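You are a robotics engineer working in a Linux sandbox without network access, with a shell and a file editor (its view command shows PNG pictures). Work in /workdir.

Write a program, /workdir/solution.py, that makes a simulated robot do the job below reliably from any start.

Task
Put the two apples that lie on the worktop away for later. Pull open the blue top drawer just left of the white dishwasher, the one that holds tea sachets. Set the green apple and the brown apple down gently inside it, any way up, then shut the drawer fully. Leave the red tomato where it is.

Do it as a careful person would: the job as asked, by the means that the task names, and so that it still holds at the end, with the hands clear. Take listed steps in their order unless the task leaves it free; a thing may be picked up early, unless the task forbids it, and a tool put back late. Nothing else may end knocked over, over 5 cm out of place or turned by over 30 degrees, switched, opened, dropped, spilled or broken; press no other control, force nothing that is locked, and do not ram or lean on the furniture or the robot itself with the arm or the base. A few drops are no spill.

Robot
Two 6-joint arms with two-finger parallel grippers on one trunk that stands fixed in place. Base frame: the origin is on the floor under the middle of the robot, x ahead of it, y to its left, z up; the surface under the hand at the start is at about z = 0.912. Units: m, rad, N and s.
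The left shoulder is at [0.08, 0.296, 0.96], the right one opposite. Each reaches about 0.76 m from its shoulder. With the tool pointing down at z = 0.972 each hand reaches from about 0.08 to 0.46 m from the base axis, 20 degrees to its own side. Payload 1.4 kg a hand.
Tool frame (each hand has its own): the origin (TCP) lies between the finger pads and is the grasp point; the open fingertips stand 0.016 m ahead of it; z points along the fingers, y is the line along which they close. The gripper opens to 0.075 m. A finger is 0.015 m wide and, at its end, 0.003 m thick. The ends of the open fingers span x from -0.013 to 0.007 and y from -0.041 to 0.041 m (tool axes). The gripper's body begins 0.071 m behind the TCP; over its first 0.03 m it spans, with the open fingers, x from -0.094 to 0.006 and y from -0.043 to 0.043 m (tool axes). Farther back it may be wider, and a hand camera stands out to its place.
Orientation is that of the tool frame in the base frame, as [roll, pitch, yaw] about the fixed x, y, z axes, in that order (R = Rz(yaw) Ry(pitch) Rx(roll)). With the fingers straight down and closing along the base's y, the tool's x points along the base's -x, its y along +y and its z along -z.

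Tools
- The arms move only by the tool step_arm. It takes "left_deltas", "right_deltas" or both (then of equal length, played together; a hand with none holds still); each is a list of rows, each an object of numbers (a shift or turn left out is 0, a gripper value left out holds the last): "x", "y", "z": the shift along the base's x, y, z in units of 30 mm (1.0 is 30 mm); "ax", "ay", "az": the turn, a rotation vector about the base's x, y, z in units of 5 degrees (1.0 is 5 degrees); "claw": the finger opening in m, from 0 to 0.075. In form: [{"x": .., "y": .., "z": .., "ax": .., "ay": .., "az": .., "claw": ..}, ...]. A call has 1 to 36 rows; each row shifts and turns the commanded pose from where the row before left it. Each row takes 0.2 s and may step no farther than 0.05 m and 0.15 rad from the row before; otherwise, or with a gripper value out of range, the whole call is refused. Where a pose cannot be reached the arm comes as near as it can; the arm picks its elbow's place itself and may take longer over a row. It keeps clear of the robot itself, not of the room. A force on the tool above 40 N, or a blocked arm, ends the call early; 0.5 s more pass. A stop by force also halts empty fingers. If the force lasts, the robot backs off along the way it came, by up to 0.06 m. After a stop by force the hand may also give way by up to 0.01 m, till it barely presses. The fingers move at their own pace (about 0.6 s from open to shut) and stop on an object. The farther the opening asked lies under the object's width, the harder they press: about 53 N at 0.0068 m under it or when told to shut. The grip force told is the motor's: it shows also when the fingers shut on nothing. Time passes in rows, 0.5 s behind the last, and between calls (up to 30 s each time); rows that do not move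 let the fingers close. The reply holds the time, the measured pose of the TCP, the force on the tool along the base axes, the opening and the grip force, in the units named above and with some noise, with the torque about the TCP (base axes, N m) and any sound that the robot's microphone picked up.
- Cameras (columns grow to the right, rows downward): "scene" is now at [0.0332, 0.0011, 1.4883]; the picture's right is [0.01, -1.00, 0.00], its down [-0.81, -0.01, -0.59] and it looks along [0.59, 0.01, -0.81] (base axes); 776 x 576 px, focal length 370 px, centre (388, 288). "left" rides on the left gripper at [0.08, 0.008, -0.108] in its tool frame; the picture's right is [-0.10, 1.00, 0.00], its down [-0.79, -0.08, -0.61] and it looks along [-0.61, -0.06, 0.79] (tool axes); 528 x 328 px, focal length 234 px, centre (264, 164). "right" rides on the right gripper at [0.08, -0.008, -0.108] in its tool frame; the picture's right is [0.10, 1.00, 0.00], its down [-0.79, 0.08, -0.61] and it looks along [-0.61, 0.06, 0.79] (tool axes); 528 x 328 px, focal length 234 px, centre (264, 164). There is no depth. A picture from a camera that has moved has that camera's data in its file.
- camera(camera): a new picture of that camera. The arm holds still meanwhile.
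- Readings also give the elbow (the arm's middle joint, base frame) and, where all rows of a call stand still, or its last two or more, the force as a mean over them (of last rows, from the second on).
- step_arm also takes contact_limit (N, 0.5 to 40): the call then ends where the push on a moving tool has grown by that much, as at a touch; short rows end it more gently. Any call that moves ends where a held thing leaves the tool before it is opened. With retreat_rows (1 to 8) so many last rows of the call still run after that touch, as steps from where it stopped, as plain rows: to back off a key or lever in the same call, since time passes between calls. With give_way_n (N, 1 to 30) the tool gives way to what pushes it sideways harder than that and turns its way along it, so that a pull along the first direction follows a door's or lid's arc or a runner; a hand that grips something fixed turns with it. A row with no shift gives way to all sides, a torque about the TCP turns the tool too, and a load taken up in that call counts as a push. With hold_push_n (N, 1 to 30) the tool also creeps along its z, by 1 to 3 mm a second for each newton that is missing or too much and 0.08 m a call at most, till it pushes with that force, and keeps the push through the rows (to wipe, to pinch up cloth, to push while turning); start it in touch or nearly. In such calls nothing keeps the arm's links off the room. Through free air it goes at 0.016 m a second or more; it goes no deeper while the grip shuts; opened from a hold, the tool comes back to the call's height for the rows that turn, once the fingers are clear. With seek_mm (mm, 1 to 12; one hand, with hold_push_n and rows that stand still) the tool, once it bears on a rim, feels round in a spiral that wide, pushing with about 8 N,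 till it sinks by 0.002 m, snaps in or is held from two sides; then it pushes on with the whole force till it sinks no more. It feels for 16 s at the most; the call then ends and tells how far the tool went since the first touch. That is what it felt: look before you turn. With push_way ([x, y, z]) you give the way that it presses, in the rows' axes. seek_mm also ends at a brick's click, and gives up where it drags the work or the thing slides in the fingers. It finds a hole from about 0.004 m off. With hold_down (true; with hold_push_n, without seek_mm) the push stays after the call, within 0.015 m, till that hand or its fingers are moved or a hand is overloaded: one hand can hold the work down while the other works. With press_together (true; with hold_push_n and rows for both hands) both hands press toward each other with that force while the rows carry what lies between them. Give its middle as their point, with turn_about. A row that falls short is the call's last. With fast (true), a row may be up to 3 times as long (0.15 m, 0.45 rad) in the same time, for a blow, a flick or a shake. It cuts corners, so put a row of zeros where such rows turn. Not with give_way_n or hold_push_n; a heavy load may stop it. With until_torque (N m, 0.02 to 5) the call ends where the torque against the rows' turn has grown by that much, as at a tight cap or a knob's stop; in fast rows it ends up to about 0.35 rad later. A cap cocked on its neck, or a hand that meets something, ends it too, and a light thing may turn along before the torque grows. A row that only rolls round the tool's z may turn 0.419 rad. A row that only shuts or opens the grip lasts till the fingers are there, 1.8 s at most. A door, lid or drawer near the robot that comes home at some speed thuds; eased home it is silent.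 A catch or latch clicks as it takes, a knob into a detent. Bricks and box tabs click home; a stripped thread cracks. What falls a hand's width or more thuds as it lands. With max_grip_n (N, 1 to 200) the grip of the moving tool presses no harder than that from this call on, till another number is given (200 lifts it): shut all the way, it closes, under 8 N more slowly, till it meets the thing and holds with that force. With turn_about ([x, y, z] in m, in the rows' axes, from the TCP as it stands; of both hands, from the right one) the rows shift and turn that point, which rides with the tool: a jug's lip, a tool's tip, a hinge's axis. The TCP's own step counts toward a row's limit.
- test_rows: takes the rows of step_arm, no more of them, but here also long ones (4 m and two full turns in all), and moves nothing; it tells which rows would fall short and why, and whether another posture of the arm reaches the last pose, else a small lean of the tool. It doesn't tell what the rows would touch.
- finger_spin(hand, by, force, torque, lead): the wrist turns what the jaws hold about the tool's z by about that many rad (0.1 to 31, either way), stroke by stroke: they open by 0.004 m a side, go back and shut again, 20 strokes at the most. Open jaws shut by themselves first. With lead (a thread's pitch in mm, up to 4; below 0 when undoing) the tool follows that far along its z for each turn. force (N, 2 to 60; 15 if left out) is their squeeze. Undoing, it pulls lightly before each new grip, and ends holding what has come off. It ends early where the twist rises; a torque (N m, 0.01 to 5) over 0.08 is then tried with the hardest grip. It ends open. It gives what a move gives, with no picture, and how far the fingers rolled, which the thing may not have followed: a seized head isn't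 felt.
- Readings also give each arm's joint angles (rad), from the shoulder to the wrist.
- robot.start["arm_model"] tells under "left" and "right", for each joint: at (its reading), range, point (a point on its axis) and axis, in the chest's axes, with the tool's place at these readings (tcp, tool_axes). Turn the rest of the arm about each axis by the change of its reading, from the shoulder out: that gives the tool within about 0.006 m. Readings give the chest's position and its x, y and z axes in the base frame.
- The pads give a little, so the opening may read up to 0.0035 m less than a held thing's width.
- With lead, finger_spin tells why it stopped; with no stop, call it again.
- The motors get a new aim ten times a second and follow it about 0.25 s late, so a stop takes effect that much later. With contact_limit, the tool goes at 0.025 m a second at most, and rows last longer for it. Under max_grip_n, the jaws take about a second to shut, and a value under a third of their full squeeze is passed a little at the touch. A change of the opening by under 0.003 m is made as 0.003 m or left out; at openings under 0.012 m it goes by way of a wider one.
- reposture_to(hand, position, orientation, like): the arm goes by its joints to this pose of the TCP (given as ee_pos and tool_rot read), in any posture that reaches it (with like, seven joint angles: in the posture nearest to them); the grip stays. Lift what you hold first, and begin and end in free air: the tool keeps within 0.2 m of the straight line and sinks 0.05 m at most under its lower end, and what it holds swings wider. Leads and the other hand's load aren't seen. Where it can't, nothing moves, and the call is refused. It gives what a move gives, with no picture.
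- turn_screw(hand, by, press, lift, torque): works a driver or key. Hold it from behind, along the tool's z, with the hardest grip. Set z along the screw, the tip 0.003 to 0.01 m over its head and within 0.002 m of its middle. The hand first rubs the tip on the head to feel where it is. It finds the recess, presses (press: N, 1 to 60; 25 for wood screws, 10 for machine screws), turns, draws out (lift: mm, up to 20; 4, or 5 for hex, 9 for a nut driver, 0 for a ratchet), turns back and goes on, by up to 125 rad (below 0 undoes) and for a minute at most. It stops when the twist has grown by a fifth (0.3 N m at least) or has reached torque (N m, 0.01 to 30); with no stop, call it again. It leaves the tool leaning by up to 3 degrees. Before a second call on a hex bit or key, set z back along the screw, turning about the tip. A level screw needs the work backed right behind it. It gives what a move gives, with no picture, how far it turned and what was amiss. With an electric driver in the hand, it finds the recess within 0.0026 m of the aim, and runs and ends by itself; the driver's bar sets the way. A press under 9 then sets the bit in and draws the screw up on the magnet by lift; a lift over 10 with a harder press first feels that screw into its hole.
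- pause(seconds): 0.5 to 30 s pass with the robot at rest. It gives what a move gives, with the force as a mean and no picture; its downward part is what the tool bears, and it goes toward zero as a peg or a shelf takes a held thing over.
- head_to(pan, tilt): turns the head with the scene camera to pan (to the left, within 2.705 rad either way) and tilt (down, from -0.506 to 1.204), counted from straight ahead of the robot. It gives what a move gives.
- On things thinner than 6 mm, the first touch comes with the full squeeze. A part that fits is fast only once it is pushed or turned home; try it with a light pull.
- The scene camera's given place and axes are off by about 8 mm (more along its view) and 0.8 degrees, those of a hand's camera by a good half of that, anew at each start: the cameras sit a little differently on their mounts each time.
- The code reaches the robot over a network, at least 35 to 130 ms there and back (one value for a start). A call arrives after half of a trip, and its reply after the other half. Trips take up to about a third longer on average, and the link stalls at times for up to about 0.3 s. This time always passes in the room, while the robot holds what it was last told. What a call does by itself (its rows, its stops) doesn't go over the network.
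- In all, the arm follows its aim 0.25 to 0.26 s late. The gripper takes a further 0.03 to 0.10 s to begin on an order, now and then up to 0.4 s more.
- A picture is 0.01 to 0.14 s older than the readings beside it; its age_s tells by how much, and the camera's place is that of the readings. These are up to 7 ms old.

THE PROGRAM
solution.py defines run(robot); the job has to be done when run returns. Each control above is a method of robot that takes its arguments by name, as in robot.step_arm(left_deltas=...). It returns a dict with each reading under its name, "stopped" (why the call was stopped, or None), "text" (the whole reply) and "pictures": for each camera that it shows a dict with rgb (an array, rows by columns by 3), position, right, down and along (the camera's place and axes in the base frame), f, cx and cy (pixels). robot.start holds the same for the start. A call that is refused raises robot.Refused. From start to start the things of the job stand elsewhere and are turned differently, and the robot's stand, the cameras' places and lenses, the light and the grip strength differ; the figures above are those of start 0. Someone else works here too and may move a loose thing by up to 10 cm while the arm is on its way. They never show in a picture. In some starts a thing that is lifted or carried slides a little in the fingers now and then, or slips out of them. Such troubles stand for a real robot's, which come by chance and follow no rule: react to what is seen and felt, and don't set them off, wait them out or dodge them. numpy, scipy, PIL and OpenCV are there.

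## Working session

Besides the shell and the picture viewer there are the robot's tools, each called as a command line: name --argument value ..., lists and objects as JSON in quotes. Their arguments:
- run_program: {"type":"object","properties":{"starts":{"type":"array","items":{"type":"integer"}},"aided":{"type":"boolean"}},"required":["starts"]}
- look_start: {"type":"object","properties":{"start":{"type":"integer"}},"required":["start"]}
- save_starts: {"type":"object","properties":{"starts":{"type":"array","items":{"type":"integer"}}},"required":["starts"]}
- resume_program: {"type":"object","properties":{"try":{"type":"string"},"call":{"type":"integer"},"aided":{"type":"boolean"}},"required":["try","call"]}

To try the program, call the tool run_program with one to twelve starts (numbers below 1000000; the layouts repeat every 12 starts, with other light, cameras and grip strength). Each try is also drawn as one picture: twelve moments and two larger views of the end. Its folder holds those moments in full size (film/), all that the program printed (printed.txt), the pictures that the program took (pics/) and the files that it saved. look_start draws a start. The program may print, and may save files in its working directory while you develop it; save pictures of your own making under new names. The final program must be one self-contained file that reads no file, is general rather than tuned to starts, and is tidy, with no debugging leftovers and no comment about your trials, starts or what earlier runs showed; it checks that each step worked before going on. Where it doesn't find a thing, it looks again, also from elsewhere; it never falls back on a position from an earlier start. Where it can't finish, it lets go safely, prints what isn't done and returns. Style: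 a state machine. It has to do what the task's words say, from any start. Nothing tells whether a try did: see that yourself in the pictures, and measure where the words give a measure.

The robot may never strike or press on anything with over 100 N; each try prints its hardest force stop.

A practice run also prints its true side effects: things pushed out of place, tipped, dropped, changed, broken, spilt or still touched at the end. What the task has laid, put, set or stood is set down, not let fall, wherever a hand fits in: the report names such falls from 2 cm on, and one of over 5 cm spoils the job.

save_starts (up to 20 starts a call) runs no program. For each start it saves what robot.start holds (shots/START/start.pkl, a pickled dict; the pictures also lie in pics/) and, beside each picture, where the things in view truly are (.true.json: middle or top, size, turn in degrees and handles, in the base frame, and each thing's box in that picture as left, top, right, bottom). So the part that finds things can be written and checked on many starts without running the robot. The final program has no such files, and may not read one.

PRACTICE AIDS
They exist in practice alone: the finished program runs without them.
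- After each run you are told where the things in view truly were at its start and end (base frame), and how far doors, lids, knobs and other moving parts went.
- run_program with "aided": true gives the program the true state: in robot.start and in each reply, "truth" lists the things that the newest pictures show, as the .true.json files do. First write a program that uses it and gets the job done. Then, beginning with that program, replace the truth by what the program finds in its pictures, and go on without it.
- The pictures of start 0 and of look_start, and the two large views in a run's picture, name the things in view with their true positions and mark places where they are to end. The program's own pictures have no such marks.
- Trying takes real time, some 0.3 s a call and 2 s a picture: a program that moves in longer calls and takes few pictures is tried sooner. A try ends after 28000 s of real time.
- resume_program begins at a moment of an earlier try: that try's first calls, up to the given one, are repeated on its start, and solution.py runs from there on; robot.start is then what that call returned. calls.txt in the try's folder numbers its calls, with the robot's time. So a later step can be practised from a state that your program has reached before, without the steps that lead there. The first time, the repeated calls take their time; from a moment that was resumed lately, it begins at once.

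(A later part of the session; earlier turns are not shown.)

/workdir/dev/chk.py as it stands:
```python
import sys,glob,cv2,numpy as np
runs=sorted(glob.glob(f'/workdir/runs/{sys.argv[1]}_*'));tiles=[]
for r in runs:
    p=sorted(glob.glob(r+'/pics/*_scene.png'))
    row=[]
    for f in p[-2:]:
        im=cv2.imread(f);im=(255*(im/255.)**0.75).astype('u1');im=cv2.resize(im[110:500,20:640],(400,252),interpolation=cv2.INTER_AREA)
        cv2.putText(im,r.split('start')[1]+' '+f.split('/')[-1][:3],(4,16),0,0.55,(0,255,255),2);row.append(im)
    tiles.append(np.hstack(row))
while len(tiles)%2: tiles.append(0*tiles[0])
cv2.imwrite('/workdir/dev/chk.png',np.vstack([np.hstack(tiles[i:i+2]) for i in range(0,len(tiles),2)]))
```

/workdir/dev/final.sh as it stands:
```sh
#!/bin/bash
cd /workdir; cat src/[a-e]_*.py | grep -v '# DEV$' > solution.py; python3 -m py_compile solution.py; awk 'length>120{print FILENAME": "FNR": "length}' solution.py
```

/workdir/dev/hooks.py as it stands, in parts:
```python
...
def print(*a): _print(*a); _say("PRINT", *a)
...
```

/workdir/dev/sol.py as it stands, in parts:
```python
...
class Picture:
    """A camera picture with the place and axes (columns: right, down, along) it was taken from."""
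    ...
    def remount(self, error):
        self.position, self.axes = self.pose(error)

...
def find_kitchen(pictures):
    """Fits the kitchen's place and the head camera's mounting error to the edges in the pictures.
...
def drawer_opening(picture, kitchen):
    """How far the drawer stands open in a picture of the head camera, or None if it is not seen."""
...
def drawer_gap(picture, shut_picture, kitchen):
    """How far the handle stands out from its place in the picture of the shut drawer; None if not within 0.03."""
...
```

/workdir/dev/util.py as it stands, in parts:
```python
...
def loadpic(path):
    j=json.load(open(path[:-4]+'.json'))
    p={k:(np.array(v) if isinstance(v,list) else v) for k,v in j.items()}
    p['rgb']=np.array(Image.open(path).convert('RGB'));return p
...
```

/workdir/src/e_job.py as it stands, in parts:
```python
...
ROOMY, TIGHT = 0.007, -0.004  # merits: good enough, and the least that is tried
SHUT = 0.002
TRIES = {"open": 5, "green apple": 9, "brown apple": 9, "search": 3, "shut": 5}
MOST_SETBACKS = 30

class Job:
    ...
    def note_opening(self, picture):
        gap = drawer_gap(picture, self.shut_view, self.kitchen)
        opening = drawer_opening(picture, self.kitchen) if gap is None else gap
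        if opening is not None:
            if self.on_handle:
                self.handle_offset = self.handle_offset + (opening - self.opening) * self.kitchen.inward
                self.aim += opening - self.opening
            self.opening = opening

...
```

View /workdir/dev/m1.png

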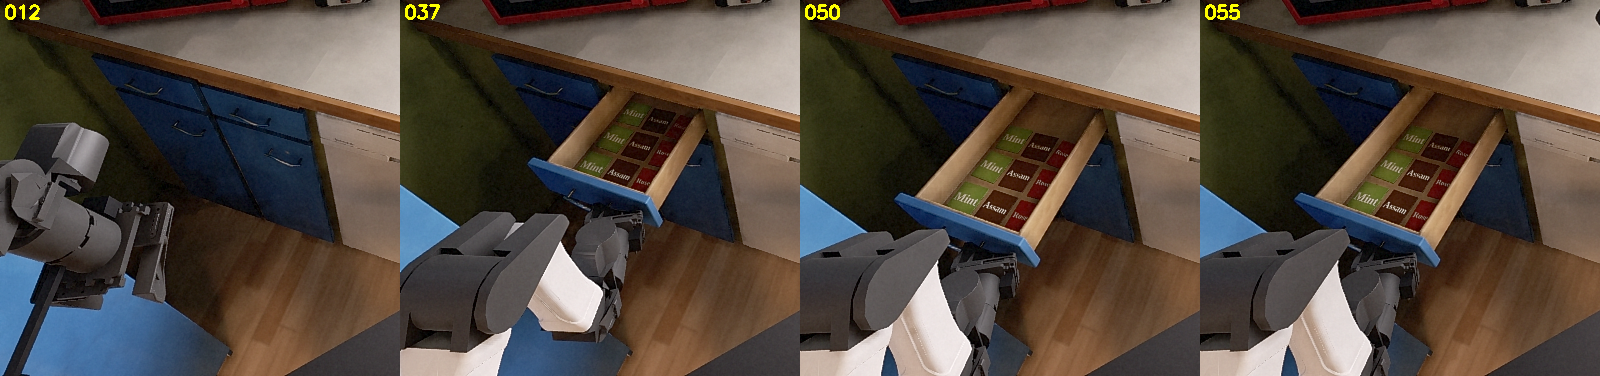

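```bash
cd /workdir && sed -n '/^def drawer_gap/,$p' src/c_things.py; cat > dev/rp4.py <<'E'
import sys,glob,os;sys.path.insert(0,'/workdir/dev')
os.environ['OMP_NUM_THREADS']='1';os.environ['OPENBLAS_NUM_THREADS']='1'
from sol import *
from util import loadpic
from multiprocessing import Pool
def one(r):
    fs=sorted(glob.glob(r+'/pics/*_scene.png'))
    k,err,share=find_kitchen([Picture(loadpic(f)) for f in fs[1:4]])
    def head(f):
        p=Picture(loadpic(f));p.remount(err);return p
    shut=head(fs[4]);out=[]
    for f in fs[5:]:
        p=head(f);out.append((r[-14:],f[-13:-10],drawer_gap(p,shut,k),drawer_opening(p,k),f==fs[-1]))
    return out
if __name__=='__main__':
    cv2.setNumThreads(1)
    rs=[r for n in ('032','034','038','043') for r in sorted(glob.glob(f'/workdir/runs/{n}_*'))]
    with Pool(4) as P: o=sum(P.map(one,rs),[])
    op=[x for x in o if not x[4]];sh=[x for x in o if x[4]]
    print(len(op),'pictures with the drawer open; fine measure answers in',[x[:4] for x in op if x[2] is not None])
    print('coarse None:',sum(x[3] is None for x in op),'coarse <0.2:',[x[:4] for x in op if x[3] is not None and x[3]<0.2])
    print('shut: fine',[None if x[2] is None else round(float(x[2])*1000,1) for x in sh]);print('shut: coarse',[None if x[3] is None else round(float(x[3])*1000) for x in sh])
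E
timeout 560 python3 dev/rp4.py
```

```text
def drawer_gap(picture, shut_picture, kitchen):
    """How far the handle stands out from its place in the picture of the shut drawer; None if not within 0.03."""
    l, z = grid(np.arange(-0.06, 0.061, 0.002), np.arange(-0.014, 0.0141, 0.002))
    patch = kitchen.to_base(HANDLE + np.stack([0.004 + 0 * l, l, z], -1))
    patch = patch[picture.shows(patch) & shut_picture.shows(patch)]
    if len(patch) < len(l) / 3:
        return None

    def pattern(source, points):
        image = source.colours()
        values = sample(image - cv2.GaussianBlur(image, (0, 0), 4), source.project(points))
        return unit((values - values.mean(-2, keepdims=True)).reshape(values.shape[:-2] + (-1,)))

    gaps = np.arange(-0.005, 0.03, 0.0005)
    likeness = pattern(picture, patch - gaps[:, None, None] * kitchen.inward) @ pattern(shut_picture, patch)
    drawer_gap.score = likeness.max()  # DEV
    return gaps[likeness.argmax()] if likeness.max() > 0.62 else None
383 pictures with the drawer open; fine measure answers in [('43_start672078', '037', np.float64(0.027499999999999972), np.float64(0.2299999999999998))]
coarse None: 0 coarse <0.2: [('32_start120010', '040', None, np.float64(0.18099999999999983)), ('032_start61205', '037', None, np.float64(0.18099999999999983)), ('34_start300065', '037', None, np.float64(0.17299999999999985)), ('34_start360130', '040', None, np.float64(0.18099999999999983)), ('43_start660065', '036', None, np.float64(0.17999999999999983)), ('43_start720130', '037', None, np.float64(0.18099999999999983))]
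shut: fine [0.5, -0.0, -0.0, -0.0, -0.0, 0.5, -0.0, -0.0, -0.0, -0.0, -0.0, -0.0, -0.0, -0.0, -0.0, -0.0, -0.0, -0.0, -0.0, -0.0, -0.0, -0.0, -0.0, -0.0, -0.0, -0.0, -0.0, -0.0, -0.0, -0.0, -0.0, -0.0, -0.0, -0.0, -0.0, -0.0, -0.0]
shut: coarse [7, 8, 7, 8, 8, 9, 7, 7, -6, 7, 8, 7, 7, 7, 8, 8, 7, 7, 7, 7, 8, 8, -4, 8, 7, 8, 8, 7, 8, 7, 8, 6, 7, 7, 7, -3, 8]
```

```bash
cd /workdir && python3 - <<'E'
p='src/e_job.py';s=open(p).read()
for a,b in (('''        gap = drawer_gap(picture, self.shut_view, self.kitchen)
        opening = drawer_opening(picture, self.kitchen) if gap is None else gap
''','''        """Notes how far the drawer is open. One that is thought or seen to be nearly shut is measured more finely."""
        opening = drawer_opening(picture, self.kitchen)
        if self.opening < NEARLY_SHUT or (opening is not None and opening < NEARLY_SHUT):
            gap = drawer_gap(picture, self.shut_view, self.kitchen)
            opening = opening if gap is None else gap
'''),("\nSHUT = 0.002\n","\nSHUT, NEARLY_SHUT = 0.002, 0.05\n")):
    assert s.count(a)==1,a
    s=s.replace(a,b)
open(p,'w').write(s)
E
dev/final.sh; diff dev/final_v43.py solution.py; cp solution.py dev/final_v44.py; mkdir -p src_v44; cp src/*.py src_v44/
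```

```text
1168c1168
< SHUT = 0.002
---
> SHUT, NEARLY_SHUT = 0.002, 0.05
1247,1248c1247,1251
<         gap = drawer_gap(picture, self.shut_view, self.kitchen)
<         opening = drawer_opening(picture, self.kitchen) if gap is None else gap
---
>         """Notes how far the drawer is open. One that is thought or seen to be nearly shut is measured more finely."""
>         opening = drawer_opening(picture, self.kitchen)
>         if self.opening < NEARLY_SHUT or (opening is not None and opening < NEARLY_SHUT):
>             gap = drawer_gap(picture, self.shut_view, self.kitchen)
>             opening = opening if gap is None else gap
```

run_program --starts '[840000,852013,864026,876039,888052,900065,912078,924091,936104,948117,960130,972143]'

```text
start 840000: the program ran to its end; ended at 180 s after 130 calls; force stops 0; side effects: none; picture: runs/044_start840000/film.png
truly, at the start (base frame, m): toaster drawer middle [0.811, -0.109, 0.771], slid to 0.0 (shut 0.0, open 0.34); greening apple middle [0.568, -0.22, 0.94], turned -19.0 degrees; russet apple middle [0.509, -0.315, 0.94], turned 74.0 degrees; dishwasher start button middle [0.229, -0.413, 0.806], slid to -0.0 (shut 0.0, open 0.002); dishwasher cancel button middle [0.275, -0.367, 0.806], slid to -0.0 (shut 0.0, open 0.002); dishwasher quick button middle [0.332, -0.31, 0.806], slid to -0.0 (shut 0.0, open 0.002); dishwasher normal button middle [0.36, -0.282, 0.806], slid to -0.0 (shut 0.0, open 0.002); dishwasher heavy button middle [0.388, -0.254, 0.806], slid to -0.0 (shut 0.0, open 0.002); plum tomato middle [0.626, -0.43, 0.932], turned -134.0 degrees
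truly, at the end (base frame, m): toaster drawer middle [0.811, -0.109, 0.771], slid to 0.0001 (shut 0.0, open 0.34); dishwasher start button middle [0.229, -0.413, 0.806], slid to -0.0 (shut 0.0, open 0.002); dishwasher heavy button middle [0.388, -0.254, 0.806], slid to -0.0 (shut 0.0, open 0.002); dishwasher cancel button middle [0.275, -0.367, 0.806], slid to -0.0 (shut 0.0, open 0.002); dishwasher normal button middle [0.36, -0.282, 0.806], slid to -0.0 (shut 0.0, open 0.002)
truly, parts that move: toaster drawer slides from 0 (shut) to 340 (open) mm: 0 at the start, 0 to 277.7 on the way, 0.1 at the end; dishwasher start button slides from 0 (shut) to 2 (open) mm: -0 at the start, -0 to -0 on the way, -0 at the end; dishwasher cancel button slides from 0 (shut) to 2 (open) mm: -0 at the start, -0 to -0 on the way, -0 at the end; dishwasher quick button slides from 0 (shut) to 2 (open) mm: -0 at the start, -0 to -0 on the way, -0 at the end; dishwasher normal button slides from 0 (shut) to 2 (open) mm: -0 at the start, -0 to -0 on the way, -0 at the end; dishwasher heavy button slides from 0 (shut) to 2 (open) mm: -0 at the start, -0 to -0 on the way, -0 at the end; disposer switch turns from -24 (shut) to 24 (open) degrees: -24 at the start, -24 to -24 on the way, -24 at the end; small pull-out board slides from 0 (shut) to 300 (open) mm: 0 at the start, 0 to 0 on the way, 0 at the end
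done: both apples are in the shut drawer

start 852013: the program ran to its end; ended at 206 s after 138 calls; force stops 0; side effects: none; picture: runs/044_start852013/film.png
truly, at the start (base frame, m): toaster drawer middle [0.776, -0.145, 0.771], slid to 0.0 (shut 0.0, open 0.34); greening apple middle [0.457, -0.482, 0.94], turned -49.0 degrees; russet apple middle [0.294, -0.554, 0.94], turned 50.0 degrees; dishwasher cancel button middle [0.24, -0.402, 0.806], slid to -0.0 (shut 0.0, open 0.002); dishwasher start button middle [0.194, -0.448, 0.806], slid to -0.0 (shut 0.0, open 0.002); dishwasher quick button middle [0.296, -0.346, 0.806], slid to -0.0 (shut 0.0, open 0.002); plum tomato middle [0.408, -0.648, 0.932], turned -134.0 degrees; dishwasher normal button middle [0.325, -0.317, 0.806], slid to -0.0 (shut 0.0, open 0.002); dishwasher heavy button middle [0.353, -0.289, 0.806], slid to -0.0 (shut 0.0, open 0.002); disposer switch middle [0.038, -0.626, 0.791], turned to -24.0 degrees (shut -24.0, open 24.0)
truly, at the end (base frame, m): toaster drawer middle [0.776, -0.145, 0.771], slid to -0.0 (shut 0.0, open 0.34); dishwasher cancel button middle [0.24, -0.402, 0.806], slid to -0.0 (shut 0.0, open 0.002)
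truly, parts that move: toaster drawer slides from 0 (shut) to 340 (open) mm: 0 at the start, 0 to 284.3 on the way, -0 at the end; dishwasher cancel button slides from 0 (shut) to 2 (open) mm: -0 at the start, -0 to -0 on the way, -0 at the end; dishwasher start button slides from 0 (shut) to 2 (open) mm: -0 at the start, -0 to -0 on the way, -0 at the end; dishwasher quick button slides from 0 (shut) to 2 (open) mm: -0 at the start, -0 to -0 on the way, -0 at the end; dishwasher normal button slides from 0 (shut) to 2 (open) mm: -0 at the start, -0 to -0 on the way, -0 at the end; dishwasher heavy button slides from 0 (shut) to 2 (open) mm: -0 at the start, -0 to -0 on the way, -0 at the end; disposer switch turns from -24 (shut) to 24 (open) degrees: -24 at the start, -24 to -24 on the way, -24 at the end; small pull-out board slides from 0 (shut) to 300 (open) mm: 0 at the start, 0 to 0 on the way, 0 at the end
done: both apples are in the shut drawer

start 864026: the program ran to its end; ended at 277 s after 207 calls; force stops 1, the hardest at 48 N; side effects: none; picture: runs/044_start864026/film.png
truly, at the start (base frame, m): toaster drawer middle [0.882, -0.109, 0.771], slid to 0.0 (shut 0.0, open 0.34); greening apple middle [0.622, -0.177, 0.94], turned 105.0 degrees; russet apple middle [0.573, -0.319, 0.94], turned 90.0 degrees; dishwasher cancel button middle [0.346, -0.367, 0.806], slid to -0.0 (shut 0.0, open 0.002); dishwasher quick button middle [0.402, -0.31, 0.806], slid to -0.0 (shut 0.0, open 0.002); dishwasher start button middle [0.3, -0.413, 0.806], slid to -0.0 (shut 0.0, open 0.002); dishwasher normal button middle [0.431, -0.282, 0.806], slid to -0.0 (shut 0.0, open 0.002); dishwasher heavy button middle [0.459, -0.254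, 0.806], slid to -0.0 (shut 0.0, open 0.002); dishwasher door middle [0.425, -0.326, 0.508], turned to 0.0 degrees (shut 0.0, open 88.0); plum tomato middle [0.677, -0.45, 0.932], turned -134.0 degrees; pull-out pantry middle [0.591, 0.597, 0.806], slid to 0.0 (shut 0.0, open 0.5)
truly, at the end (base frame, m): toaster drawer middle [0.882, -0.109, 0.771], slid to 0.0002 (shut 0.0, open 0.34); greening apple middle [0.926, -0.055, 0.781], turned 167.0 degrees; russet apple middle [0.796, -0.049, 0.781], turned 69.0 degrees; dishwasher start button middle [0.3, -0.413, 0.806], slid to -0.0 (shut 0.0, open 0.002); dishwasher heavy button middle [0.459, -0.254, 0.806], slid to -0.0 (shut 0.0, open 0.002); dishwasher cancel button middle [0.346, -0.367, 0.806], slid to -0.0 (shut 0.0, open 0.002); tea sachet middle [0.752, -0.081, 0.749], turned -132.0 degrees; dishwasher normal button middle [0.431, -0.282, 0.806], slid to -0.0 (shut 0.0, open 0.002); tea sachet middle [0.804, -0.03, 0.749], turned -135.0 degrees; dishwasher quick button middle [0.402, -0.31, 0.806], slid to -0.0 (shut 0.0, open 0.002)
truly, parts that move: toaster drawer slides from 0 (shut) to 340 (open) mm: 0 at the start, 0 to 276.9 on the way, 0.2 at the end; dishwasher cancel button slides from 0 (shut) to 2 (open) mm: -0 at the start, -0 to -0 on the way, -0 at the end; dishwasher quick button slides from 0 (shut) to 2 (open) mm: -0 at the start, -0 to -0 on the way, -0 at the end; dishwasher start button slides from 0 (shut) to 2 (open) mm: -0 at the start, -0 to -0 on the way, -0 at the end; dishwasher normal button slides from 0 (shut) to 2 (open) mm: -0 at the start, -0 to -0 on the way, -0 at the end; dishwasher heavy button slides from 0 (shut) to 2 (open) mm: -0 at the start, -0 to -0 on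 the way, -0 at the end; dishwasher door turns from 0 (shut) to 88 (open) degrees: 0 at the start, 0 to 0 on the way, 0 at the end; pull-out pantry slides from 0 (shut) to 500 (open) mm: 0 at the start, 0 to 0 on the way, 0 at the end
take_handle: the fingers did not get round the handle: stopped in row 1 (left hand): the force on the tool passed its limit at 48 N (the readings are from after the stop); the commanded pose is now the measured one
pick: the brown apple is not where it was
done: both apples are in the shut drawer

start 876039: the program ran to its end; ended at 190 s after 130 calls; force stops 1, the hardest at 40 N; side effects: none; picture: runs/044_start876039/film.png
truly, at the start (base frame, m): toaster drawer middle [0.776, -0.145, 0.771], slid to 0.0 (shut 0.0, open 0.34); greening apple middle [0.441, -0.28, 0.94], turned -117.0 degrees; russet apple middle [0.429, -0.411, 0.94], turned 81.0 degrees; dishwasher start button middle [0.194, -0.448, 0.806], slid to -0.0 (shut 0.0, open 0.002); dishwasher cancel button middle [0.24, -0.402, 0.806], slid to -0.0 (shut 0.0, open 0.002); dishwasher quick button middle [0.296, -0.346, 0.806], slid to -0.0 (shut 0.0, open 0.002); dishwasher normal button middle [0.325, -0.317, 0.806], slid to -0.0 (shut 0.0, open 0.002); dishwasher heavy button middle [0.353, -0.289, 0.806], slid to -0.0 (shut 0.0, open 0.002); disposer switch middle [0.038, -0.626, 0.791], turned to -24.0 degrees (shut -24.0, open 24.0); plum tomato middle [0.577, -0.55, 0.932], turned -134.0 degrees
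truly, at the end (base frame, m): toaster drawer middle [0.776, -0.144, 0.771], slid to 0.0001 (shut 0.0, open 0.34); dishwasher start button middle [0.194, -0.448, 0.806], slid to -0.0 (shut 0.0, open 0.002); plum tomato middle [0.577, -0.55, 0.932], turned -134.0 degrees; dishwasher cancel button middle [0.24, -0.402, 0.806], slid to -0.0 (shut 0.0, open 0.002); dishwasher quick button middle [0.296, -0.346, 0.806], slid to -0.0 (shut 0.0, open 0.002); dishwasher normal button middle [0.325, -0.317, 0.806], slid to -0.0 (shut 0.0, open 0.002)
truly, parts that move: toaster drawer slides from 0 (shut) to 340 (open) mm: 0 at the start, 0 to 277.7 on the way, 0.1 at the end; dishwasher start button slides from 0 (shut) to 2 (open) mm: -0 at the start, -0 to -0 on the way, -0 at the end; dishwasher cancel button slides from 0 (shut) to 2 (open) mm: -0 at the start, -0 to -0 on the way, -0 at the end; dishwasher quick button slides from 0 (shut) to 2 (open) mm: -0 at the start, -0 to -0 on the way, -0 at the end; dishwasher normal button slides from 0 (shut) to 2 (open) mm: -0 at the start, -0 to -0 on the way, -0 at the end; dishwasher heavy button slides from 0 (shut) to 2 (open) mm: -0 at the start, -0 to -0 on the way, -0 at the end; disposer switch turns from -24 (shut) to 24 (open) degrees: -24 at the start, -24 to -24 on the way, -24 at the end; small pull-out board slides from 0 (shut) to 300 (open) mm: 0 at the start, 0 to 0 on the way, 0 at the end
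done: both apples are in the shut drawer

start 888052: the program ran to its end; ended at 220 s after 148 calls; force stops 0; side effects: none; picture: runs/044_start888052/film.png
truly, at the start (base frame, m): toaster drawer middle [0.811, -0.109, 0.771], slid to 0.0 (shut 0.0, open 0.34); greening apple middle [0.421, -0.318, 0.94], turned 143.0 degrees; russet apple middle [0.297, -0.461, 0.94], turned 59.0 degrees; dishwasher start button middle [0.229, -0.413, 0.806], slid to -0.0 (shut 0.0, open 0.002); dishwasher cancel button middle [0.275, -0.367, 0.806], slid to -0.0 (shut 0.0, open 0.002); plum tomato middle [0.473, -0.583, 0.932], turned -134.0 degrees; dishwasher quick button middle [0.332, -0.31, 0.806], slid to -0.0 (shut 0.0, open 0.002); dishwasher normal button middle [0.36, -0.282, 0.806], slid to -0.0 (shut 0.0, open 0.002); dishwasher heavy button middle [0.388, -0.254, 0.806], slid to -0.0 (shut 0.0, open 0.002)
truly, at the end (base frame, m): toaster drawer middle [0.811, -0.109, 0.771], slid to 0.0001 (shut 0.0, open 0.34); plum tomato middle [0.473, -0.583, 0.932], turned -134.0 degrees; dishwasher start button middle [0.229, -0.413, 0.806], slid to -0.0 (shut 0.0, open 0.002); dishwasher heavy button middle [0.388, -0.254, 0.806], slid to -0.0 (shut 0.0, open 0.002); dishwasher cancel button middle [0.275, -0.367, 0.806], slid to -0.0 (shut 0.0, open 0.002); dishwasher normal button middle [0.36, -0.282, 0.806], slid to -0.0 (shut 0.0, open 0.002)
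truly, parts that move: toaster drawer slides from 0 (shut) to 340 (open) mm: 0 at the start, 0 to 276.8 on the way, 0.1 at the end; dishwasher start button slides from 0 (shut) to 2 (open) mm: -0 at the start, -0 to -0 on the way, -0 at the end; dishwasher cancel button slides from 0 (shut) to 2 (open) mm: -0 at the start, -0 to -0 on the way, -0 at the end; dishwasher quick button slides from 0 (shut) to 2 (open) mm: -0 at the start, -0 to -0 on the way, -0 at the end; dishwasher normal button slides from 0 (shut) to 2 (open) mm: -0 at the start, -0 to -0 on the way, -0 at the end; dishwasher heavy button slides from 0 (shut) to 2 (open) mm: -0 at the start, -0 to -0 on the way, -0 at the end; disposer switch turns from -24 (shut) to 24 (open) degrees: -24 at the start, -24 to -24 on the way, -24 at the end; small pull-out board slides from 0 (shut) to 300 (open) mm: 0 at the start, 0 to 0 on the way, 0 at the end
pick: the green apple has been moved
done: both apples are in the shut drawer

start 900065: the program ran to its end; ended at 249 s after 199 calls; force stops 0; side effects: none; picture: runs/044_start900065/film.png
truly, at the start (base frame, m): toaster drawer middle [0.601, 0.496, 0.771], slid to 0.0 (shut 0.0, open 0.34); greening apple middle [0.503, 0.087, 0.94], turned 172.0 degrees; russet apple middle [0.571, -0.092, 0.94], turned -89.0 degrees; dishwasher start button middle [0.404, -0.13, 0.806], slid to -0.0 (shut 0.0, open 0.002); dishwasher cancel button middle [0.404, -0.065, 0.806], slid to -0.0 (shut 0.0, open 0.002); dishwasher quick button middle [0.404, 0.015, 0.806], slid to -0.0 (shut 0.0, open 0.002); pull-out pantry middle [-0.105, 0.79, 0.806], slid to 0.0 (shut 0.0, open 0.5); dishwasher normal button middle [0.404, 0.055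, 0.806], slid to -0.0 (shut 0.0, open 0.002); dishwasher heavy button middle [0.404, 0.095, 0.806], slid to -0.0 (shut 0.0, open 0.002); microwave door middle [0.556, 0.753, 1.054], turned to 0.0 degrees (shut 0.0, open 95.0)
truly, at the end (base frame, m): toaster drawer middle [0.601, 0.496, 0.771], slid to -0.0 (shut 0.0, open 0.34); greening apple middle [0.54, 0.552, 0.779], turned -65.0 degrees; russet apple middle [0.565, 0.446, 0.779], turned 12.0 degrees; microwave door middle [0.556, 0.753, 1.054], turned to 0.0 degrees (shut 0.0, open 95.0); microwave one key middle [0.65, 0.584, 1.053], slid to -0.0 (shut 0.0, open 0.002); microwave four key middle [0.65, 0.584, 1.03], slid to -0.0 (shut 0.0, open 0.002); microwave drink key middle [0.65, 0.584, 1.075], slid to -0.0 (shut 0.0, open 0.002); microwave seven key middle [0.65, 0.584, 1.008], slid to -0.0 (shut 0.0, open 0.002); microwave popcorn key middle [0.65, 0.584, 1.098], slid to -0.0 (shut 0.0, open 0.002); microwave stop key middle [0.65, 0.584, 0.963], slid to -0.0 (shut 0.0, open 0.002); microwave two key middle [0.662, 0.566, 1.053], slid to -0.0 (shut 0.0, open 0.002); microwave five key middle [0.662, 0.566, 1.03], slid to -0.0 (shut 0.0, open 0.002); microwave soup key middle [0.662, 0.566, 1.075], slid to -0.0 (shut 0.0, open 0.002); microwave eight key middle [0.662, 0.566, 1.008], slid to -0.0 (shut 0.0, open 0.002); microwave potato key middle [0.662, 0.566, 1.098], slid to -0.0 (shut 0.0, open 0.002); microwave zero key middle [0.662, 0.566, 0.985], slid to -0.0 (shut 0.0, open 0.002)
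truly, parts that move: toaster drawer slides from 0 (shut) to 340 (open) mm: 0 at the start, 0 to 233.6 on the way, -0 at the end; dishwasher start button slides from 0 (shut) to 2 (open) mm: -0 at the start, -0 to -0 on the way, -0 at the end; dishwasher cancel button slides from 0 (shut) to 2 (open) mm: -0 at the start, -0 to -0 on the way, -0 at the end; dishwasher quick button slides from 0 (shut) to 2 (open) mm: -0 at the start, -0 to -0 on the way, -0 at the end; pull-out pantry slides from 0 (shut) to 500 (open) mm: 0 at the start, 0 to 0 on the way, 0 at the end; dishwasher normal button slides from 0 (shut) to 2 (open) mm: -0 at the start, -0 to -0 on the way, -0 at the end; dishwasher heavy button slides from 0 (shut) to 2 (open) mm: -0 at the start, -0 to -0 on the way, -0 at the end; microwave door turns from 0 (shut) to 95 (open) degrees: 0 at the start, 0 to 0 on the way, 0 at the end
pick: the green apple has been moved
done: both apples are in the shut drawer

start 912078: the program ran to its end; ended at 174 s after 123 calls; force stops 0; side effects: none; picture: runs/044_start912078/film.png
truly, at the start (base frame, m): toaster drawer middle [0.847, -0.145, 0.771], slid to 0.0 (shut 0.0, open 0.34); greening apple middle [0.404, -0.402, 0.94], turned 61.0 degrees; dishwasher quick button middle [0.367, -0.346, 0.806], slid to -0.0 (shut 0.0, open 0.002); dishwasher normal button middle [0.395, -0.317, 0.806], slid to -0.0 (shut 0.0, open 0.002); dishwasher cancel button middle [0.31, -0.402, 0.806], slid to -0.0 (shut 0.0, open 0.002); dishwasher heavy button middle [0.424, -0.289, 0.806], slid to -0.0 (shut 0.0, open 0.002); dishwasher start button middle [0.264, -0.448, 0.806], slid to -0.0 (shut 0.0, open 0.002); pull-out pantry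 middle [0.555, 0.562, 0.806], slid to -0.0 (shut 0.0, open 0.5); dishwasher door middle [0.39, -0.362, 0.508], turned to 0.0 degrees (shut 0.0, open 88.0); disposer switch middle [0.109, -0.626, 0.791], turned to -24.0 degrees (shut -24.0, open 24.0)
truly, at the end (base frame, m): toaster drawer middle [0.847, -0.144, 0.771], slid to 0.0002 (shut 0.0, open 0.34); dishwasher heavy button middle [0.424, -0.289, 0.806], slid to -0.0 (shut 0.0, open 0.002); plum tomato middle [0.472, -0.655, 0.932], turned -134.0 degrees; dishwasher normal button middle [0.395, -0.317, 0.806], slid to -0.0 (shut 0.0, open 0.002); dishwasher start button middle [0.264, -0.448, 0.806], slid to -0.0 (shut 0.0, open 0.002); dishwasher cancel button middle [0.31, -0.402, 0.806], slid to -0.0 (shut 0.0, open 0.002); dishwasher quick button middle [0.367, -0.346, 0.806], slid to -0.0 (shut 0.0, open 0.002)
truly, parts that move: toaster drawer slides from 0 (shut) to 340 (open) mm: 0 at the start, 0 to 280.3 on the way, 0.2 at the end; dishwasher quick button slides from 0 (shut) to 2 (open) mm: -0 at the start, -0 to -0 on the way, -0 at the end; dishwasher normal button slides from 0 (shut) to 2 (open) mm: -0 at the start, -0 to -0 on the way, -0 at the end; dishwasher cancel button slides from 0 (shut) to 2 (open) mm: -0 at the start, -0 to -0 on the way, -0 at the end; dishwasher heavy button slides from 0 (shut) to 2 (open) mm: -0 at the start, -0 to -0 on the way, -0 at the end; dishwasher start button slides from 0 (shut) to 2 (open) mm: -0 at the start, -0 to -0 on the way, -0 at the end; pull-out pantry slides from 0 (shut) to 500 (open) mm: -0 at the start, -0 to -0 on the way, -0 at the end; dishwasher door turns from 0 (shut) to 88 (open) degrees: 0 at the start, 0 to 0 on the way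, 0 at the end
done: both apples are in the shut drawer

start 924091: the program ran to its end; ended at 249 s after 179 calls; force stops 0; side effects: none; picture: runs/044_start924091/film.png
truly, at the start (base frame, m): toaster drawer middle [0.811, -0.109, 0.771], slid to 0.0 (shut 0.0, open 0.34); greening apple middle [0.589, -0.235, 0.94], turned 106.0 degrees; russet apple middle [0.414, -0.491, 0.94], turned -72.0 degrees; dishwasher start button middle [0.229, -0.413, 0.806], slid to -0.0 (shut 0.0, open 0.002); dishwasher cancel button middle [0.275, -0.367, 0.806], slid to -0.0 (shut 0.0, open 0.002); dishwasher quick button middle [0.332, -0.31, 0.806], slid to -0.0 (shut 0.0, open 0.002); dishwasher normal button middle [0.36, -0.282, 0.806], slid to -0.0 (shut 0.0, open 0.002); dishwasher heavy button middle [0.388, -0.254, 0.806], slid to -0.0 (shut 0.0, open 0.002); plum tomato middle [0.619, -0.521, 0.932], turned -134.0 degrees
truly, at the end (base frame, m): toaster drawer middle [0.811, -0.109, 0.771], slid to 0.0 (shut 0.0, open 0.34); dishwasher start button middle [0.229, -0.413, 0.806], slid to -0.0 (shut 0.0, open 0.002); dishwasher cancel button middle [0.275, -0.367, 0.806], slid to -0.0 (shut 0.0, open 0.002); dishwasher heavy button middle [0.388, -0.254, 0.806], slid to -0.0 (shut 0.0, open 0.002); dishwasher quick button middle [0.332, -0.31, 0.806], slid to -0.0 (shut 0.0, open 0.002); dishwasher normal button middle [0.36, -0.282, 0.806], slid to -0.0 (shut 0.0, open 0.002)
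truly, parts that move: toaster drawer slides from 0 (shut) to 340 (open) mm: 0 at the start, 0 to 278.5 on the way, 0 at the end; dishwasher start button slides from 0 (shut) to 2 (open) mm: -0 at the start, -0 to -0 on the way, -0 at the end; dishwasher cancel button slides from 0 (shut) to 2 (open) mm: -0 at the start, -0 to -0 on the way, -0 at the end; dishwasher quick button slides from 0 (shut) to 2 (open) mm: -0 at the start, -0 to -0 on the way, -0 at the end; dishwasher normal button slides from 0 (shut) to 2 (open) mm: -0 at the start, -0 to -0 on the way, -0 at the end; dishwasher heavy button slides from 0 (shut) to 2 (open) mm: -0 at the start, -0 to -0 on the way, -0 at the end; disposer switch turns from -24 (shut) to 24 (open) degrees: -24 at the start, -24 to -24 on the way, -24 at the end; small pull-out board slides from 0 (shut) to 300 (open) mm: 0 at the start, 0 to 0 on the way, 0 at the end
pick: the right arm was stopped: stopped in row 2 (right hand): the held thing left the tool; the commanded pose is now the measured one
carry: the right arm was stopped: stopped in row 5 (right hand): the held thing left the tool; the commanded pose is now the measured one
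carry: the green apple is not in the fingers
done: both apples are in the shut drawer

start 936104: the program ran to its end; ended at 185 s after 129 calls; force stops 0; side effects: none; picture: runs/044_start936104/film.png
truly, at the start (base frame, m): toaster drawer middle [0.811, -0.109, 0.771], slid to 0.0 (shut 0.0, open 0.34); greening apple middle [0.573, -0.354, 0.94], turned 96.0 degrees; russet apple middle [0.28, -0.498, 0.94], turned 48.0 degrees; dishwasher start button middle [0.229, -0.413, 0.806], slid to -0.0 (shut 0.0, open 0.002); dishwasher cancel button middle [0.275, -0.367, 0.806], slid to -0.0 (shut 0.0, open 0.002); plum tomato middle [0.474, -0.582, 0.932], turned -134.0 degrees; dishwasher quick button middle [0.332, -0.31, 0.806], slid to -0.0 (shut 0.0, open 0.002); dishwasher normal button middle [0.36, -0.282, 0.806], slid to -0.0 (shut 0.0, open 0.002); disposer switch middle [0.074, -0.591, 0.791], turned to -24.0 degrees (shut -24.0, open 24.0); dishwasher heavy button middle [0.388, -0.254, 0.806], slid to -0.0 (shut 0.0, open 0.002)
truly, at the end (base frame, m): toaster drawer middle [0.811, -0.109, 0.771], slid to 0.0 (shut 0.0, open 0.34); plum tomato middle [0.474, -0.582, 0.932], turned -134.0 degrees; dishwasher start button middle [0.229, -0.413, 0.806], slid to -0.0 (shut 0.0, open 0.002); dishwasher heavy button middle [0.388, -0.254, 0.806], slid to -0.0 (shut 0.0, open 0.002); dishwasher cancel button middle [0.275, -0.367, 0.806], slid to -0.0 (shut 0.0, open 0.002); dishwasher quick button middle [0.332, -0.31, 0.806], slid to -0.0 (shut 0.0, open 0.002)
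truly, parts that move: toaster drawer slides from 0 (shut) to 340 (open) mm: 0 at the start, 0 to 277.9 on the way, 0 at the end; dishwasher start button slides from 0 (shut) to 2 (open) mm: -0 at the start, -0 to -0 on the way, -0 at the end; dishwasher cancel button slides from 0 (shut) to 2 (open) mm: -0 at the start, -0 to -0 on the way, -0 at the end; dishwasher quick button slides from 0 (shut) to 2 (open) mm: -0 at the start, -0 to -0 on the way, -0 at the end; dishwasher normal button slides from 0 (shut) to 2 (open) mm: -0 at the start, -0 to -0 on the way, -0 at the end; disposer switch turns from -24 (shut) to 24 (open) degrees: -24 at the start, -24 to -24 on the way, -24 at the end; dishwasher heavy button slides from 0 (shut) to 2 (open) mm: -0 at the start, -0 to -0 on the way, -0 at the end; small pull-out board slides from 0 (shut) to 300 (open) mm: 0 at the start, 0 to 0 on the way, 0 at the end
done: both apples are in the shut drawer

start 948117: the program ran to its end; ended at 250 s after 176 calls; force stops 0; side effects: none; picture: runs/044_start948117/film.png
truly, at the start (base frame, m): toaster drawer middle [0.811, -0.109, 0.771], slid to 0.0 (shut 0.0, open 0.34); greening apple middle [0.603, -0.23, 0.94], turned 130.0 degrees; russet apple middle [0.406, -0.439, 0.94], turned 7.0 degrees; dishwasher start button middle [0.229, -0.413, 0.806], slid to -0.0 (shut 0.0, open 0.002); dishwasher cancel button middle [0.275, -0.367, 0.806], slid to -0.0 (shut 0.0, open 0.002); dishwasher quick button middle [0.332, -0.31, 0.806], slid to -0.0 (shut 0.0, open 0.002); dishwasher normal button middle [0.36, -0.282, 0.806], slid to -0.0 (shut 0.0, open 0.002); disposer switch middle [0.074, -0.591, 0.791], turned to -24.0 degrees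 (shut -24.0, open 24.0); dishwasher heavy button middle [0.388, -0.254, 0.806], slid to -0.0 (shut 0.0, open 0.002); plum tomato middle [0.61, -0.512, 0.932], turned -134.0 degrees
truly, at the end (base frame, m): toaster drawer middle [0.811, -0.109, 0.771], slid to -0.0 (shut 0.0, open 0.34); greening apple middle [0.795, -0.143, 0.78], turned 132.0 degrees; dishwasher start button middle [0.229, -0.413, 0.806], slid to -0.0 (shut 0.0, open 0.002); dishwasher cancel button middle [0.275, -0.367, 0.806], slid to -0.0 (shut 0.0, open 0.002); dishwasher heavy button middle [0.388, -0.254, 0.806], slid to -0.0 (shut 0.0, open 0.002); dishwasher quick button middle [0.332, -0.31, 0.806], slid to -0.0 (shut 0.0, open 0.002); dishwasher normal button middle [0.36, -0.282, 0.806], slid to -0.0 (shut 0.0, open 0.002)
truly, parts that move: toaster drawer slides from 0 (shut) to 340 (open) mm: 0 at the start, 0 to 277.9 on the way, -0 at the end; dishwasher start button slides from 0 (shut) to 2 (open) mm: -0 at the start, -0 to -0 on the way, -0 at the end; dishwasher cancel button slides from 0 (shut) to 2 (open) mm: -0 at the start, -0 to -0 on the way, -0 at the end; dishwasher quick button slides from 0 (shut) to 2 (open) mm: -0 at the start, -0 to -0 on the way, -0 at the end; dishwasher normal button slides from 0 (shut) to 2 (open) mm: -0 at the start, -0 to -0 on the way, -0 at the end; disposer switch turns from -24 (shut) to 24 (open) degrees: -24 at the start, -24 to -24 on the way, -24 at the end; dishwasher heavy button slides from 0 (shut) to 2 (open) mm: -0 at the start, -0 to -0 on the way, -0 at the end; small pull-out board slides from 0 (shut) to 300 (open) mm: 0 at the start, 0 to 0 on the way, 0 at the end
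carry: the right arm was stopped: stopped in row 8 (right hand): the held thing left the tool; the commanded pose is now the measured one
pick: the green apple is not where it was
done: both apples are in the shut drawer

start 960130: the program ran to its end; ended at 193 s after 154 calls; force stops 0; side effects: none; picture: runs/044_start960130/film.png
truly, at the start (base frame, m): toaster drawer middle [0.601, 0.496, 0.771], slid to 0.0 (shut 0.0, open 0.34); greening apple middle [0.495, 0.224, 0.94], turned 105.0 degrees; russet apple middle [0.602, 0.026, 0.94], turned 14.0 degrees; disposer switch middle [0.42, -0.366, 0.791], turned to -24.0 degrees (shut -24.0, open 24.0); dishwasher start button middle [0.404, -0.13, 0.806], slid to -0.0 (shut 0.0, open 0.002); dishwasher cancel button middle [0.404, -0.065, 0.806], slid to -0.0 (shut 0.0, open 0.002); dishwasher quick button middle [0.404, 0.015, 0.806], slid to -0.0 (shut 0.0, open 0.002); pull-out pantry middle [-0.105, 0.79, 0.806], slid to 0.0 (shut 0.0, open 0.5); dishwasher normal button middle [0.404, 0.055, 0.806], slid to -0.0 (shut 0.0, open 0.002); dishwasher heavy button middle [0.404, 0.095, 0.806], slid to -0.0 (shut 0.0, open 0.002); microwave door middle [0.556, 0.753, 1.054], turned to 0.0 degrees (shut 0.0, open 95.0)
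truly, at the end (base frame, m): toaster drawer middle [0.601, 0.496, 0.771], slid to -0.0 (shut 0.0, open 0.34); greening apple middle [0.536, 0.552, 0.779], turned -121.0 degrees; russet apple middle [0.559, 0.451, 0.779], turned 108.0 degrees; microwave door middle [0.556, 0.753, 1.054], turned to 0.0 degrees (shut 0.0, open 95.0); disposer switch middle [0.42, -0.366, 0.791], turned to -24.0 degrees (shut -24.0, open 24.0); dishwasher start button middle [0.404, -0.13, 0.806], slid to -0.0 (shut 0.0, open 0.002); tea sachet middle [0.487, 0.569, 0.749], turned -89.0 degrees; microwave four key middle [0.65, 0.584, 1.03], slid to -0.0 (shut 0.0, open 0.002); microwave seven key middle [0.65, 0.584, 1.008], slid to -0.0 (shut 0.0, open 0.002); dishwasher cancel button middle [0.404, -0.065, 0.806], slid to -0.0 (shut 0.0, open 0.002); microwave one key middle [0.65, 0.584, 1.053], slid to -0.0 (shut 0.0, open 0.002); microwave drink key middle [0.65, 0.584, 1.075], slid to -0.0 (shut 0.0, open 0.002); microwave stop key middle [0.65, 0.584, 0.963], slid to -0.0 (shut 0.0, open 0.002); microwave popcorn key middle [0.65, 0.584, 1.098], slid to -0.0 (shut 0.0, open 0.002); microwave five key middle [0.662, 0.566, 1.03], slid to -0.0 (shut 0.0, open 0.002); microwave eight key middle [0.662, 0.566, 1.008], slid to -0.0 (shut 0.0, open 0.002)
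truly, parts that move: toaster drawer slides from 0 (shut) to 340 (open) mm: 0 at the start, 0 to 231.4 on the way, -0 at the end; disposer switch turns from -24 (shut) to 24 (open) degrees: -24 at the start, -24 to -24 on the way, -24 at the end; dishwasher start button slides from 0 (shut) to 2 (open) mm: -0 at the start, -0 to -0 on the way, -0 at the end; dishwasher cancel button slides from 0 (shut) to 2 (open) mm: -0 at the start, -0 to -0 on the way, -0 at the end; dishwasher quick button slides from 0 (shut) to 2 (open) mm: -0 at the start, -0 to -0 on the way, -0 at the end; pull-out pantry slides from 0 (shut) to 500 (open) mm: 0 at the start, 0 to 0 on the way, 0 at the end; dishwasher normal button slides from 0 (shut) to 2 (open) mm: -0 at the start, -0 to -0 on the way, -0 at the end; dishwasher heavy button slides from 0 (shut) to 2 (open) mm: -0 at the start, -0 to -0 on the way, -0 at the end
done: both apples are in the shut drawer

start 972143: the program ran to its end; ended at 187 s after 131 calls; force stops 0; side effects: none; picture: runs/044_start972143/film.png
truly, at the start (base frame, m): toaster drawer middle [0.811, -0.109, 0.771], slid to 0.0 (shut 0.0, open 0.34); greening apple middle [0.668, -0.339, 0.94], turned 9.0 degrees; russet apple middle [0.535, -0.446, 0.94], turned 45.0 degrees; dishwasher start button middle [0.229, -0.413, 0.806], slid to -0.0 (shut 0.0, open 0.002); dishwasher cancel button middle [0.275, -0.367, 0.806], slid to -0.0 (shut 0.0, open 0.002); dishwasher quick button middle [0.332, -0.31, 0.806], slid to -0.0 (shut 0.0, open 0.002); dishwasher normal button middle [0.36, -0.282, 0.806], slid to -0.0 (shut 0.0, open 0.002); dishwasher heavy button middle [0.388, -0.254, 0.806], slid to -0.0 (shut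 0.0, open 0.002); plum tomato middle [0.599, -0.501, 0.932], turned -134.0 degrees
truly, at the end (base frame, m): toaster drawer middle [0.811, -0.109, 0.771], slid to 0.0002 (shut 0.0, open 0.34); dishwasher heavy button middle [0.388, -0.254, 0.806], slid to -0.0 (shut 0.0, open 0.002); dishwasher normal button middle [0.36, -0.282, 0.806], slid to -0.0 (shut 0.0, open 0.002); dishwasher start button middle [0.229, -0.413, 0.806], slid to -0.0 (shut 0.0, open 0.002)
truly, parts that move: toaster drawer slides from 0 (shut) to 340 (open) mm: 0 at the start, 0 to 278.1 on the way, 0.2 at the end; dishwasher start button slides from 0 (shut) to 2 (open) mm: -0 at the start, -0 to -0 on the way, -0 at the end; dishwasher cancel button slides from 0 (shut) to 2 (open) mm: -0 at the start, -0 to -0 on the way, -0 at the end; dishwasher quick button slides from 0 (shut) to 2 (open) mm: -0 at the start, -0 to -0 on the way, -0 at the end; dishwasher normal button slides from 0 (shut) to 2 (open) mm: -0 at the start, -0 to -0 on the way, -0 at the end; dishwasher heavy button slides from 0 (shut) to 2 (open) mm: -0 at the start, -0 to -0 on the way, -0 at the end; disposer switch turns from -24 (shut) to 24 (open) degrees: -24 at the start, -24 to -24 on the way, -24 at the end; small pull-out board slides from 0 (shut) to 300 (open) mm: 0 at the start, 0 to 0 on the way, 0 at the end
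done: both apples are in the shut drawer
```

```bash
cd /workdir && cmp solution.py runs/044_start840000/solution.py && echo "tested file in place"; python3 dev/chk.py 044; python3 - <<'E'
import cv2,glob,numpy as np
t=[]
for s in ('924091','948117'):
    for f in sorted(glob.glob(f'runs/044_start{s}/pics/*_scene.png'))[6:-2]:
        im=cv2.imread(f);im=(255*(im/255.)**0.75).astype('u1');im=cv2.resize(im[110:500,120:740],(266,167),interpolation=cv2.INTER_AREA)
        cv2.putText(im,s+' '+f[-13:-10],(4,16),0,0.5,(0,255,255),2);t.append(im)
while len(t)%6:t.append(0*t[0])
cv2.imwrite('dev/m1.png',np.vstack([np.hstack(t[i:i+6]) for i in range(0,len(t),6)]))
E
sed -n 12,50p runs/044_start864026/calls.txt | tr '\n' ';'; ls runs/044_start864026/pics/*.png | xargs -n1 basename | head -20 | tr '\n' ' '; echo; awk '{if(NR>1)printf "%s:%.1f%s ",$1,$2-p,($4=="camera"?"c":""); p=$2}' runs/044_start876039/calls.txt
```

```text
tested file in place
12 21.5 s step_arm;13 22.3 s step_arm;14 22.3 s camera;15 26.1 s step_arm;16 26.9 s step_arm;17 29.5 s step_arm;18 30.2 s step_arm;19 30.3 s camera;20 32.4 s step_arm;21 33.8 s step_arm;22 34.5 s step_arm;23 35.3 s step_arm;24 36.0 s step_arm;25 36.9 s step_arm;26 37.7 s step_arm;27 39.2 s step_arm;28 43.2 s step_arm;29 43.4 s camera;30 44.5 s step_arm;31 48.5 s step_arm;32 49.2 s step_arm;33 49.3 s camera;34 60.2 s step_arm;35 60.9 s step_arm;36 63.6 s step_arm;37 64.5 s step_arm;38 64.6 s camera;39 66.9 s step_arm;40 68.2 s step_arm;41 68.9 s step_arm;42 69.7 s step_arm;43 70.4 s step_arm;44 71.2 s step_arm;45 72.1 s step_arm;46 73.7 s step_arm;47 75.2 s step_arm;48 76.7 s step_arm;49 78.3 s step_arm;50 79.6 s step_arm;000_left.png 000_right.png 000_scene.png 002_scene.png 004_scene.png 006_scene.png 011_scene.png 016_left.png 022_left.png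 035_scene.png 040_left.png 046_left.png 062_scene.png 069_scene.png 078_scene.png 079_left.png 082_left.png 084_left.png 091_left.png 092_scene.png 
2:0.2c 3:1.5 4:0.1c 5:1.5 6:0.1c 7:5.8 8:2.5 9:3.4 10:0.1c 11:1.5 12:4.7 13:0.8 14:0.1c 15:4.6 16:0.8 17:2.8 18:0.8 19:0.1c 20:2.2 21:0.8 22:1.1 23:0.8 24:1.4 25:0.9 26:0.8 27:0.8 28:0.8 29:1.0 30:1.6 31:1.6 32:1.6 33:1.7 34:1.4 35:0.1c 36:0.8 37:0.9 38:0.8 39:0.8 40:0.8 41:0.8 42:0.2c 43:5.3 44:3.4 45:0.8 46:0.2c 47:0.7c 48:2.0 49:0.8 50:0.1c 51:1.5 52:0.8 53:0.1c 54:1.7 55:0.8 56:1.2 57:1.4 58:1.0 59:0.1c 60:0.5c 61:7.0 62:0.8 63:0.1c 64:3.5 65:1.0 66:0.8 67:0.9 68:0.8 69:0.8 70:0.8 71:0.8 72:1.4 73:1.1 74:1.9 75:2.0 76:5.5 77:0.1c 78:6.2 79:6.3 80:0.8 81:0.1c 82:0.4c 83:1.8 84:0.8 85:0.1c 86:1.4 87:0.1c 88:1.7 89:1.4 90:1.4 91:1.1 92:0.1c 93:0.6c 94:8.6 95:0.8 96:0.1c 97:3.3 98:1.1 99:0.8 100:0.8 101:0.9 102:0.8 103:0.8 104:0.8 105:0.8 106:1.4 107:1.0 108:1.9 109:2.2 110:6.7 111:0.1c 112:2.1 113:1.6 114:1.7 115:1.6 116:1.2 117:1.3 118:0.8 119:0.8 120:0.8 121:0.8 122:0.8 123:0.9 124:0.8 125:0.9 126:0.8 127:1.0 128:1.8 129:3.4 130:0.2c xargs: basename: terminated by signal 13
```

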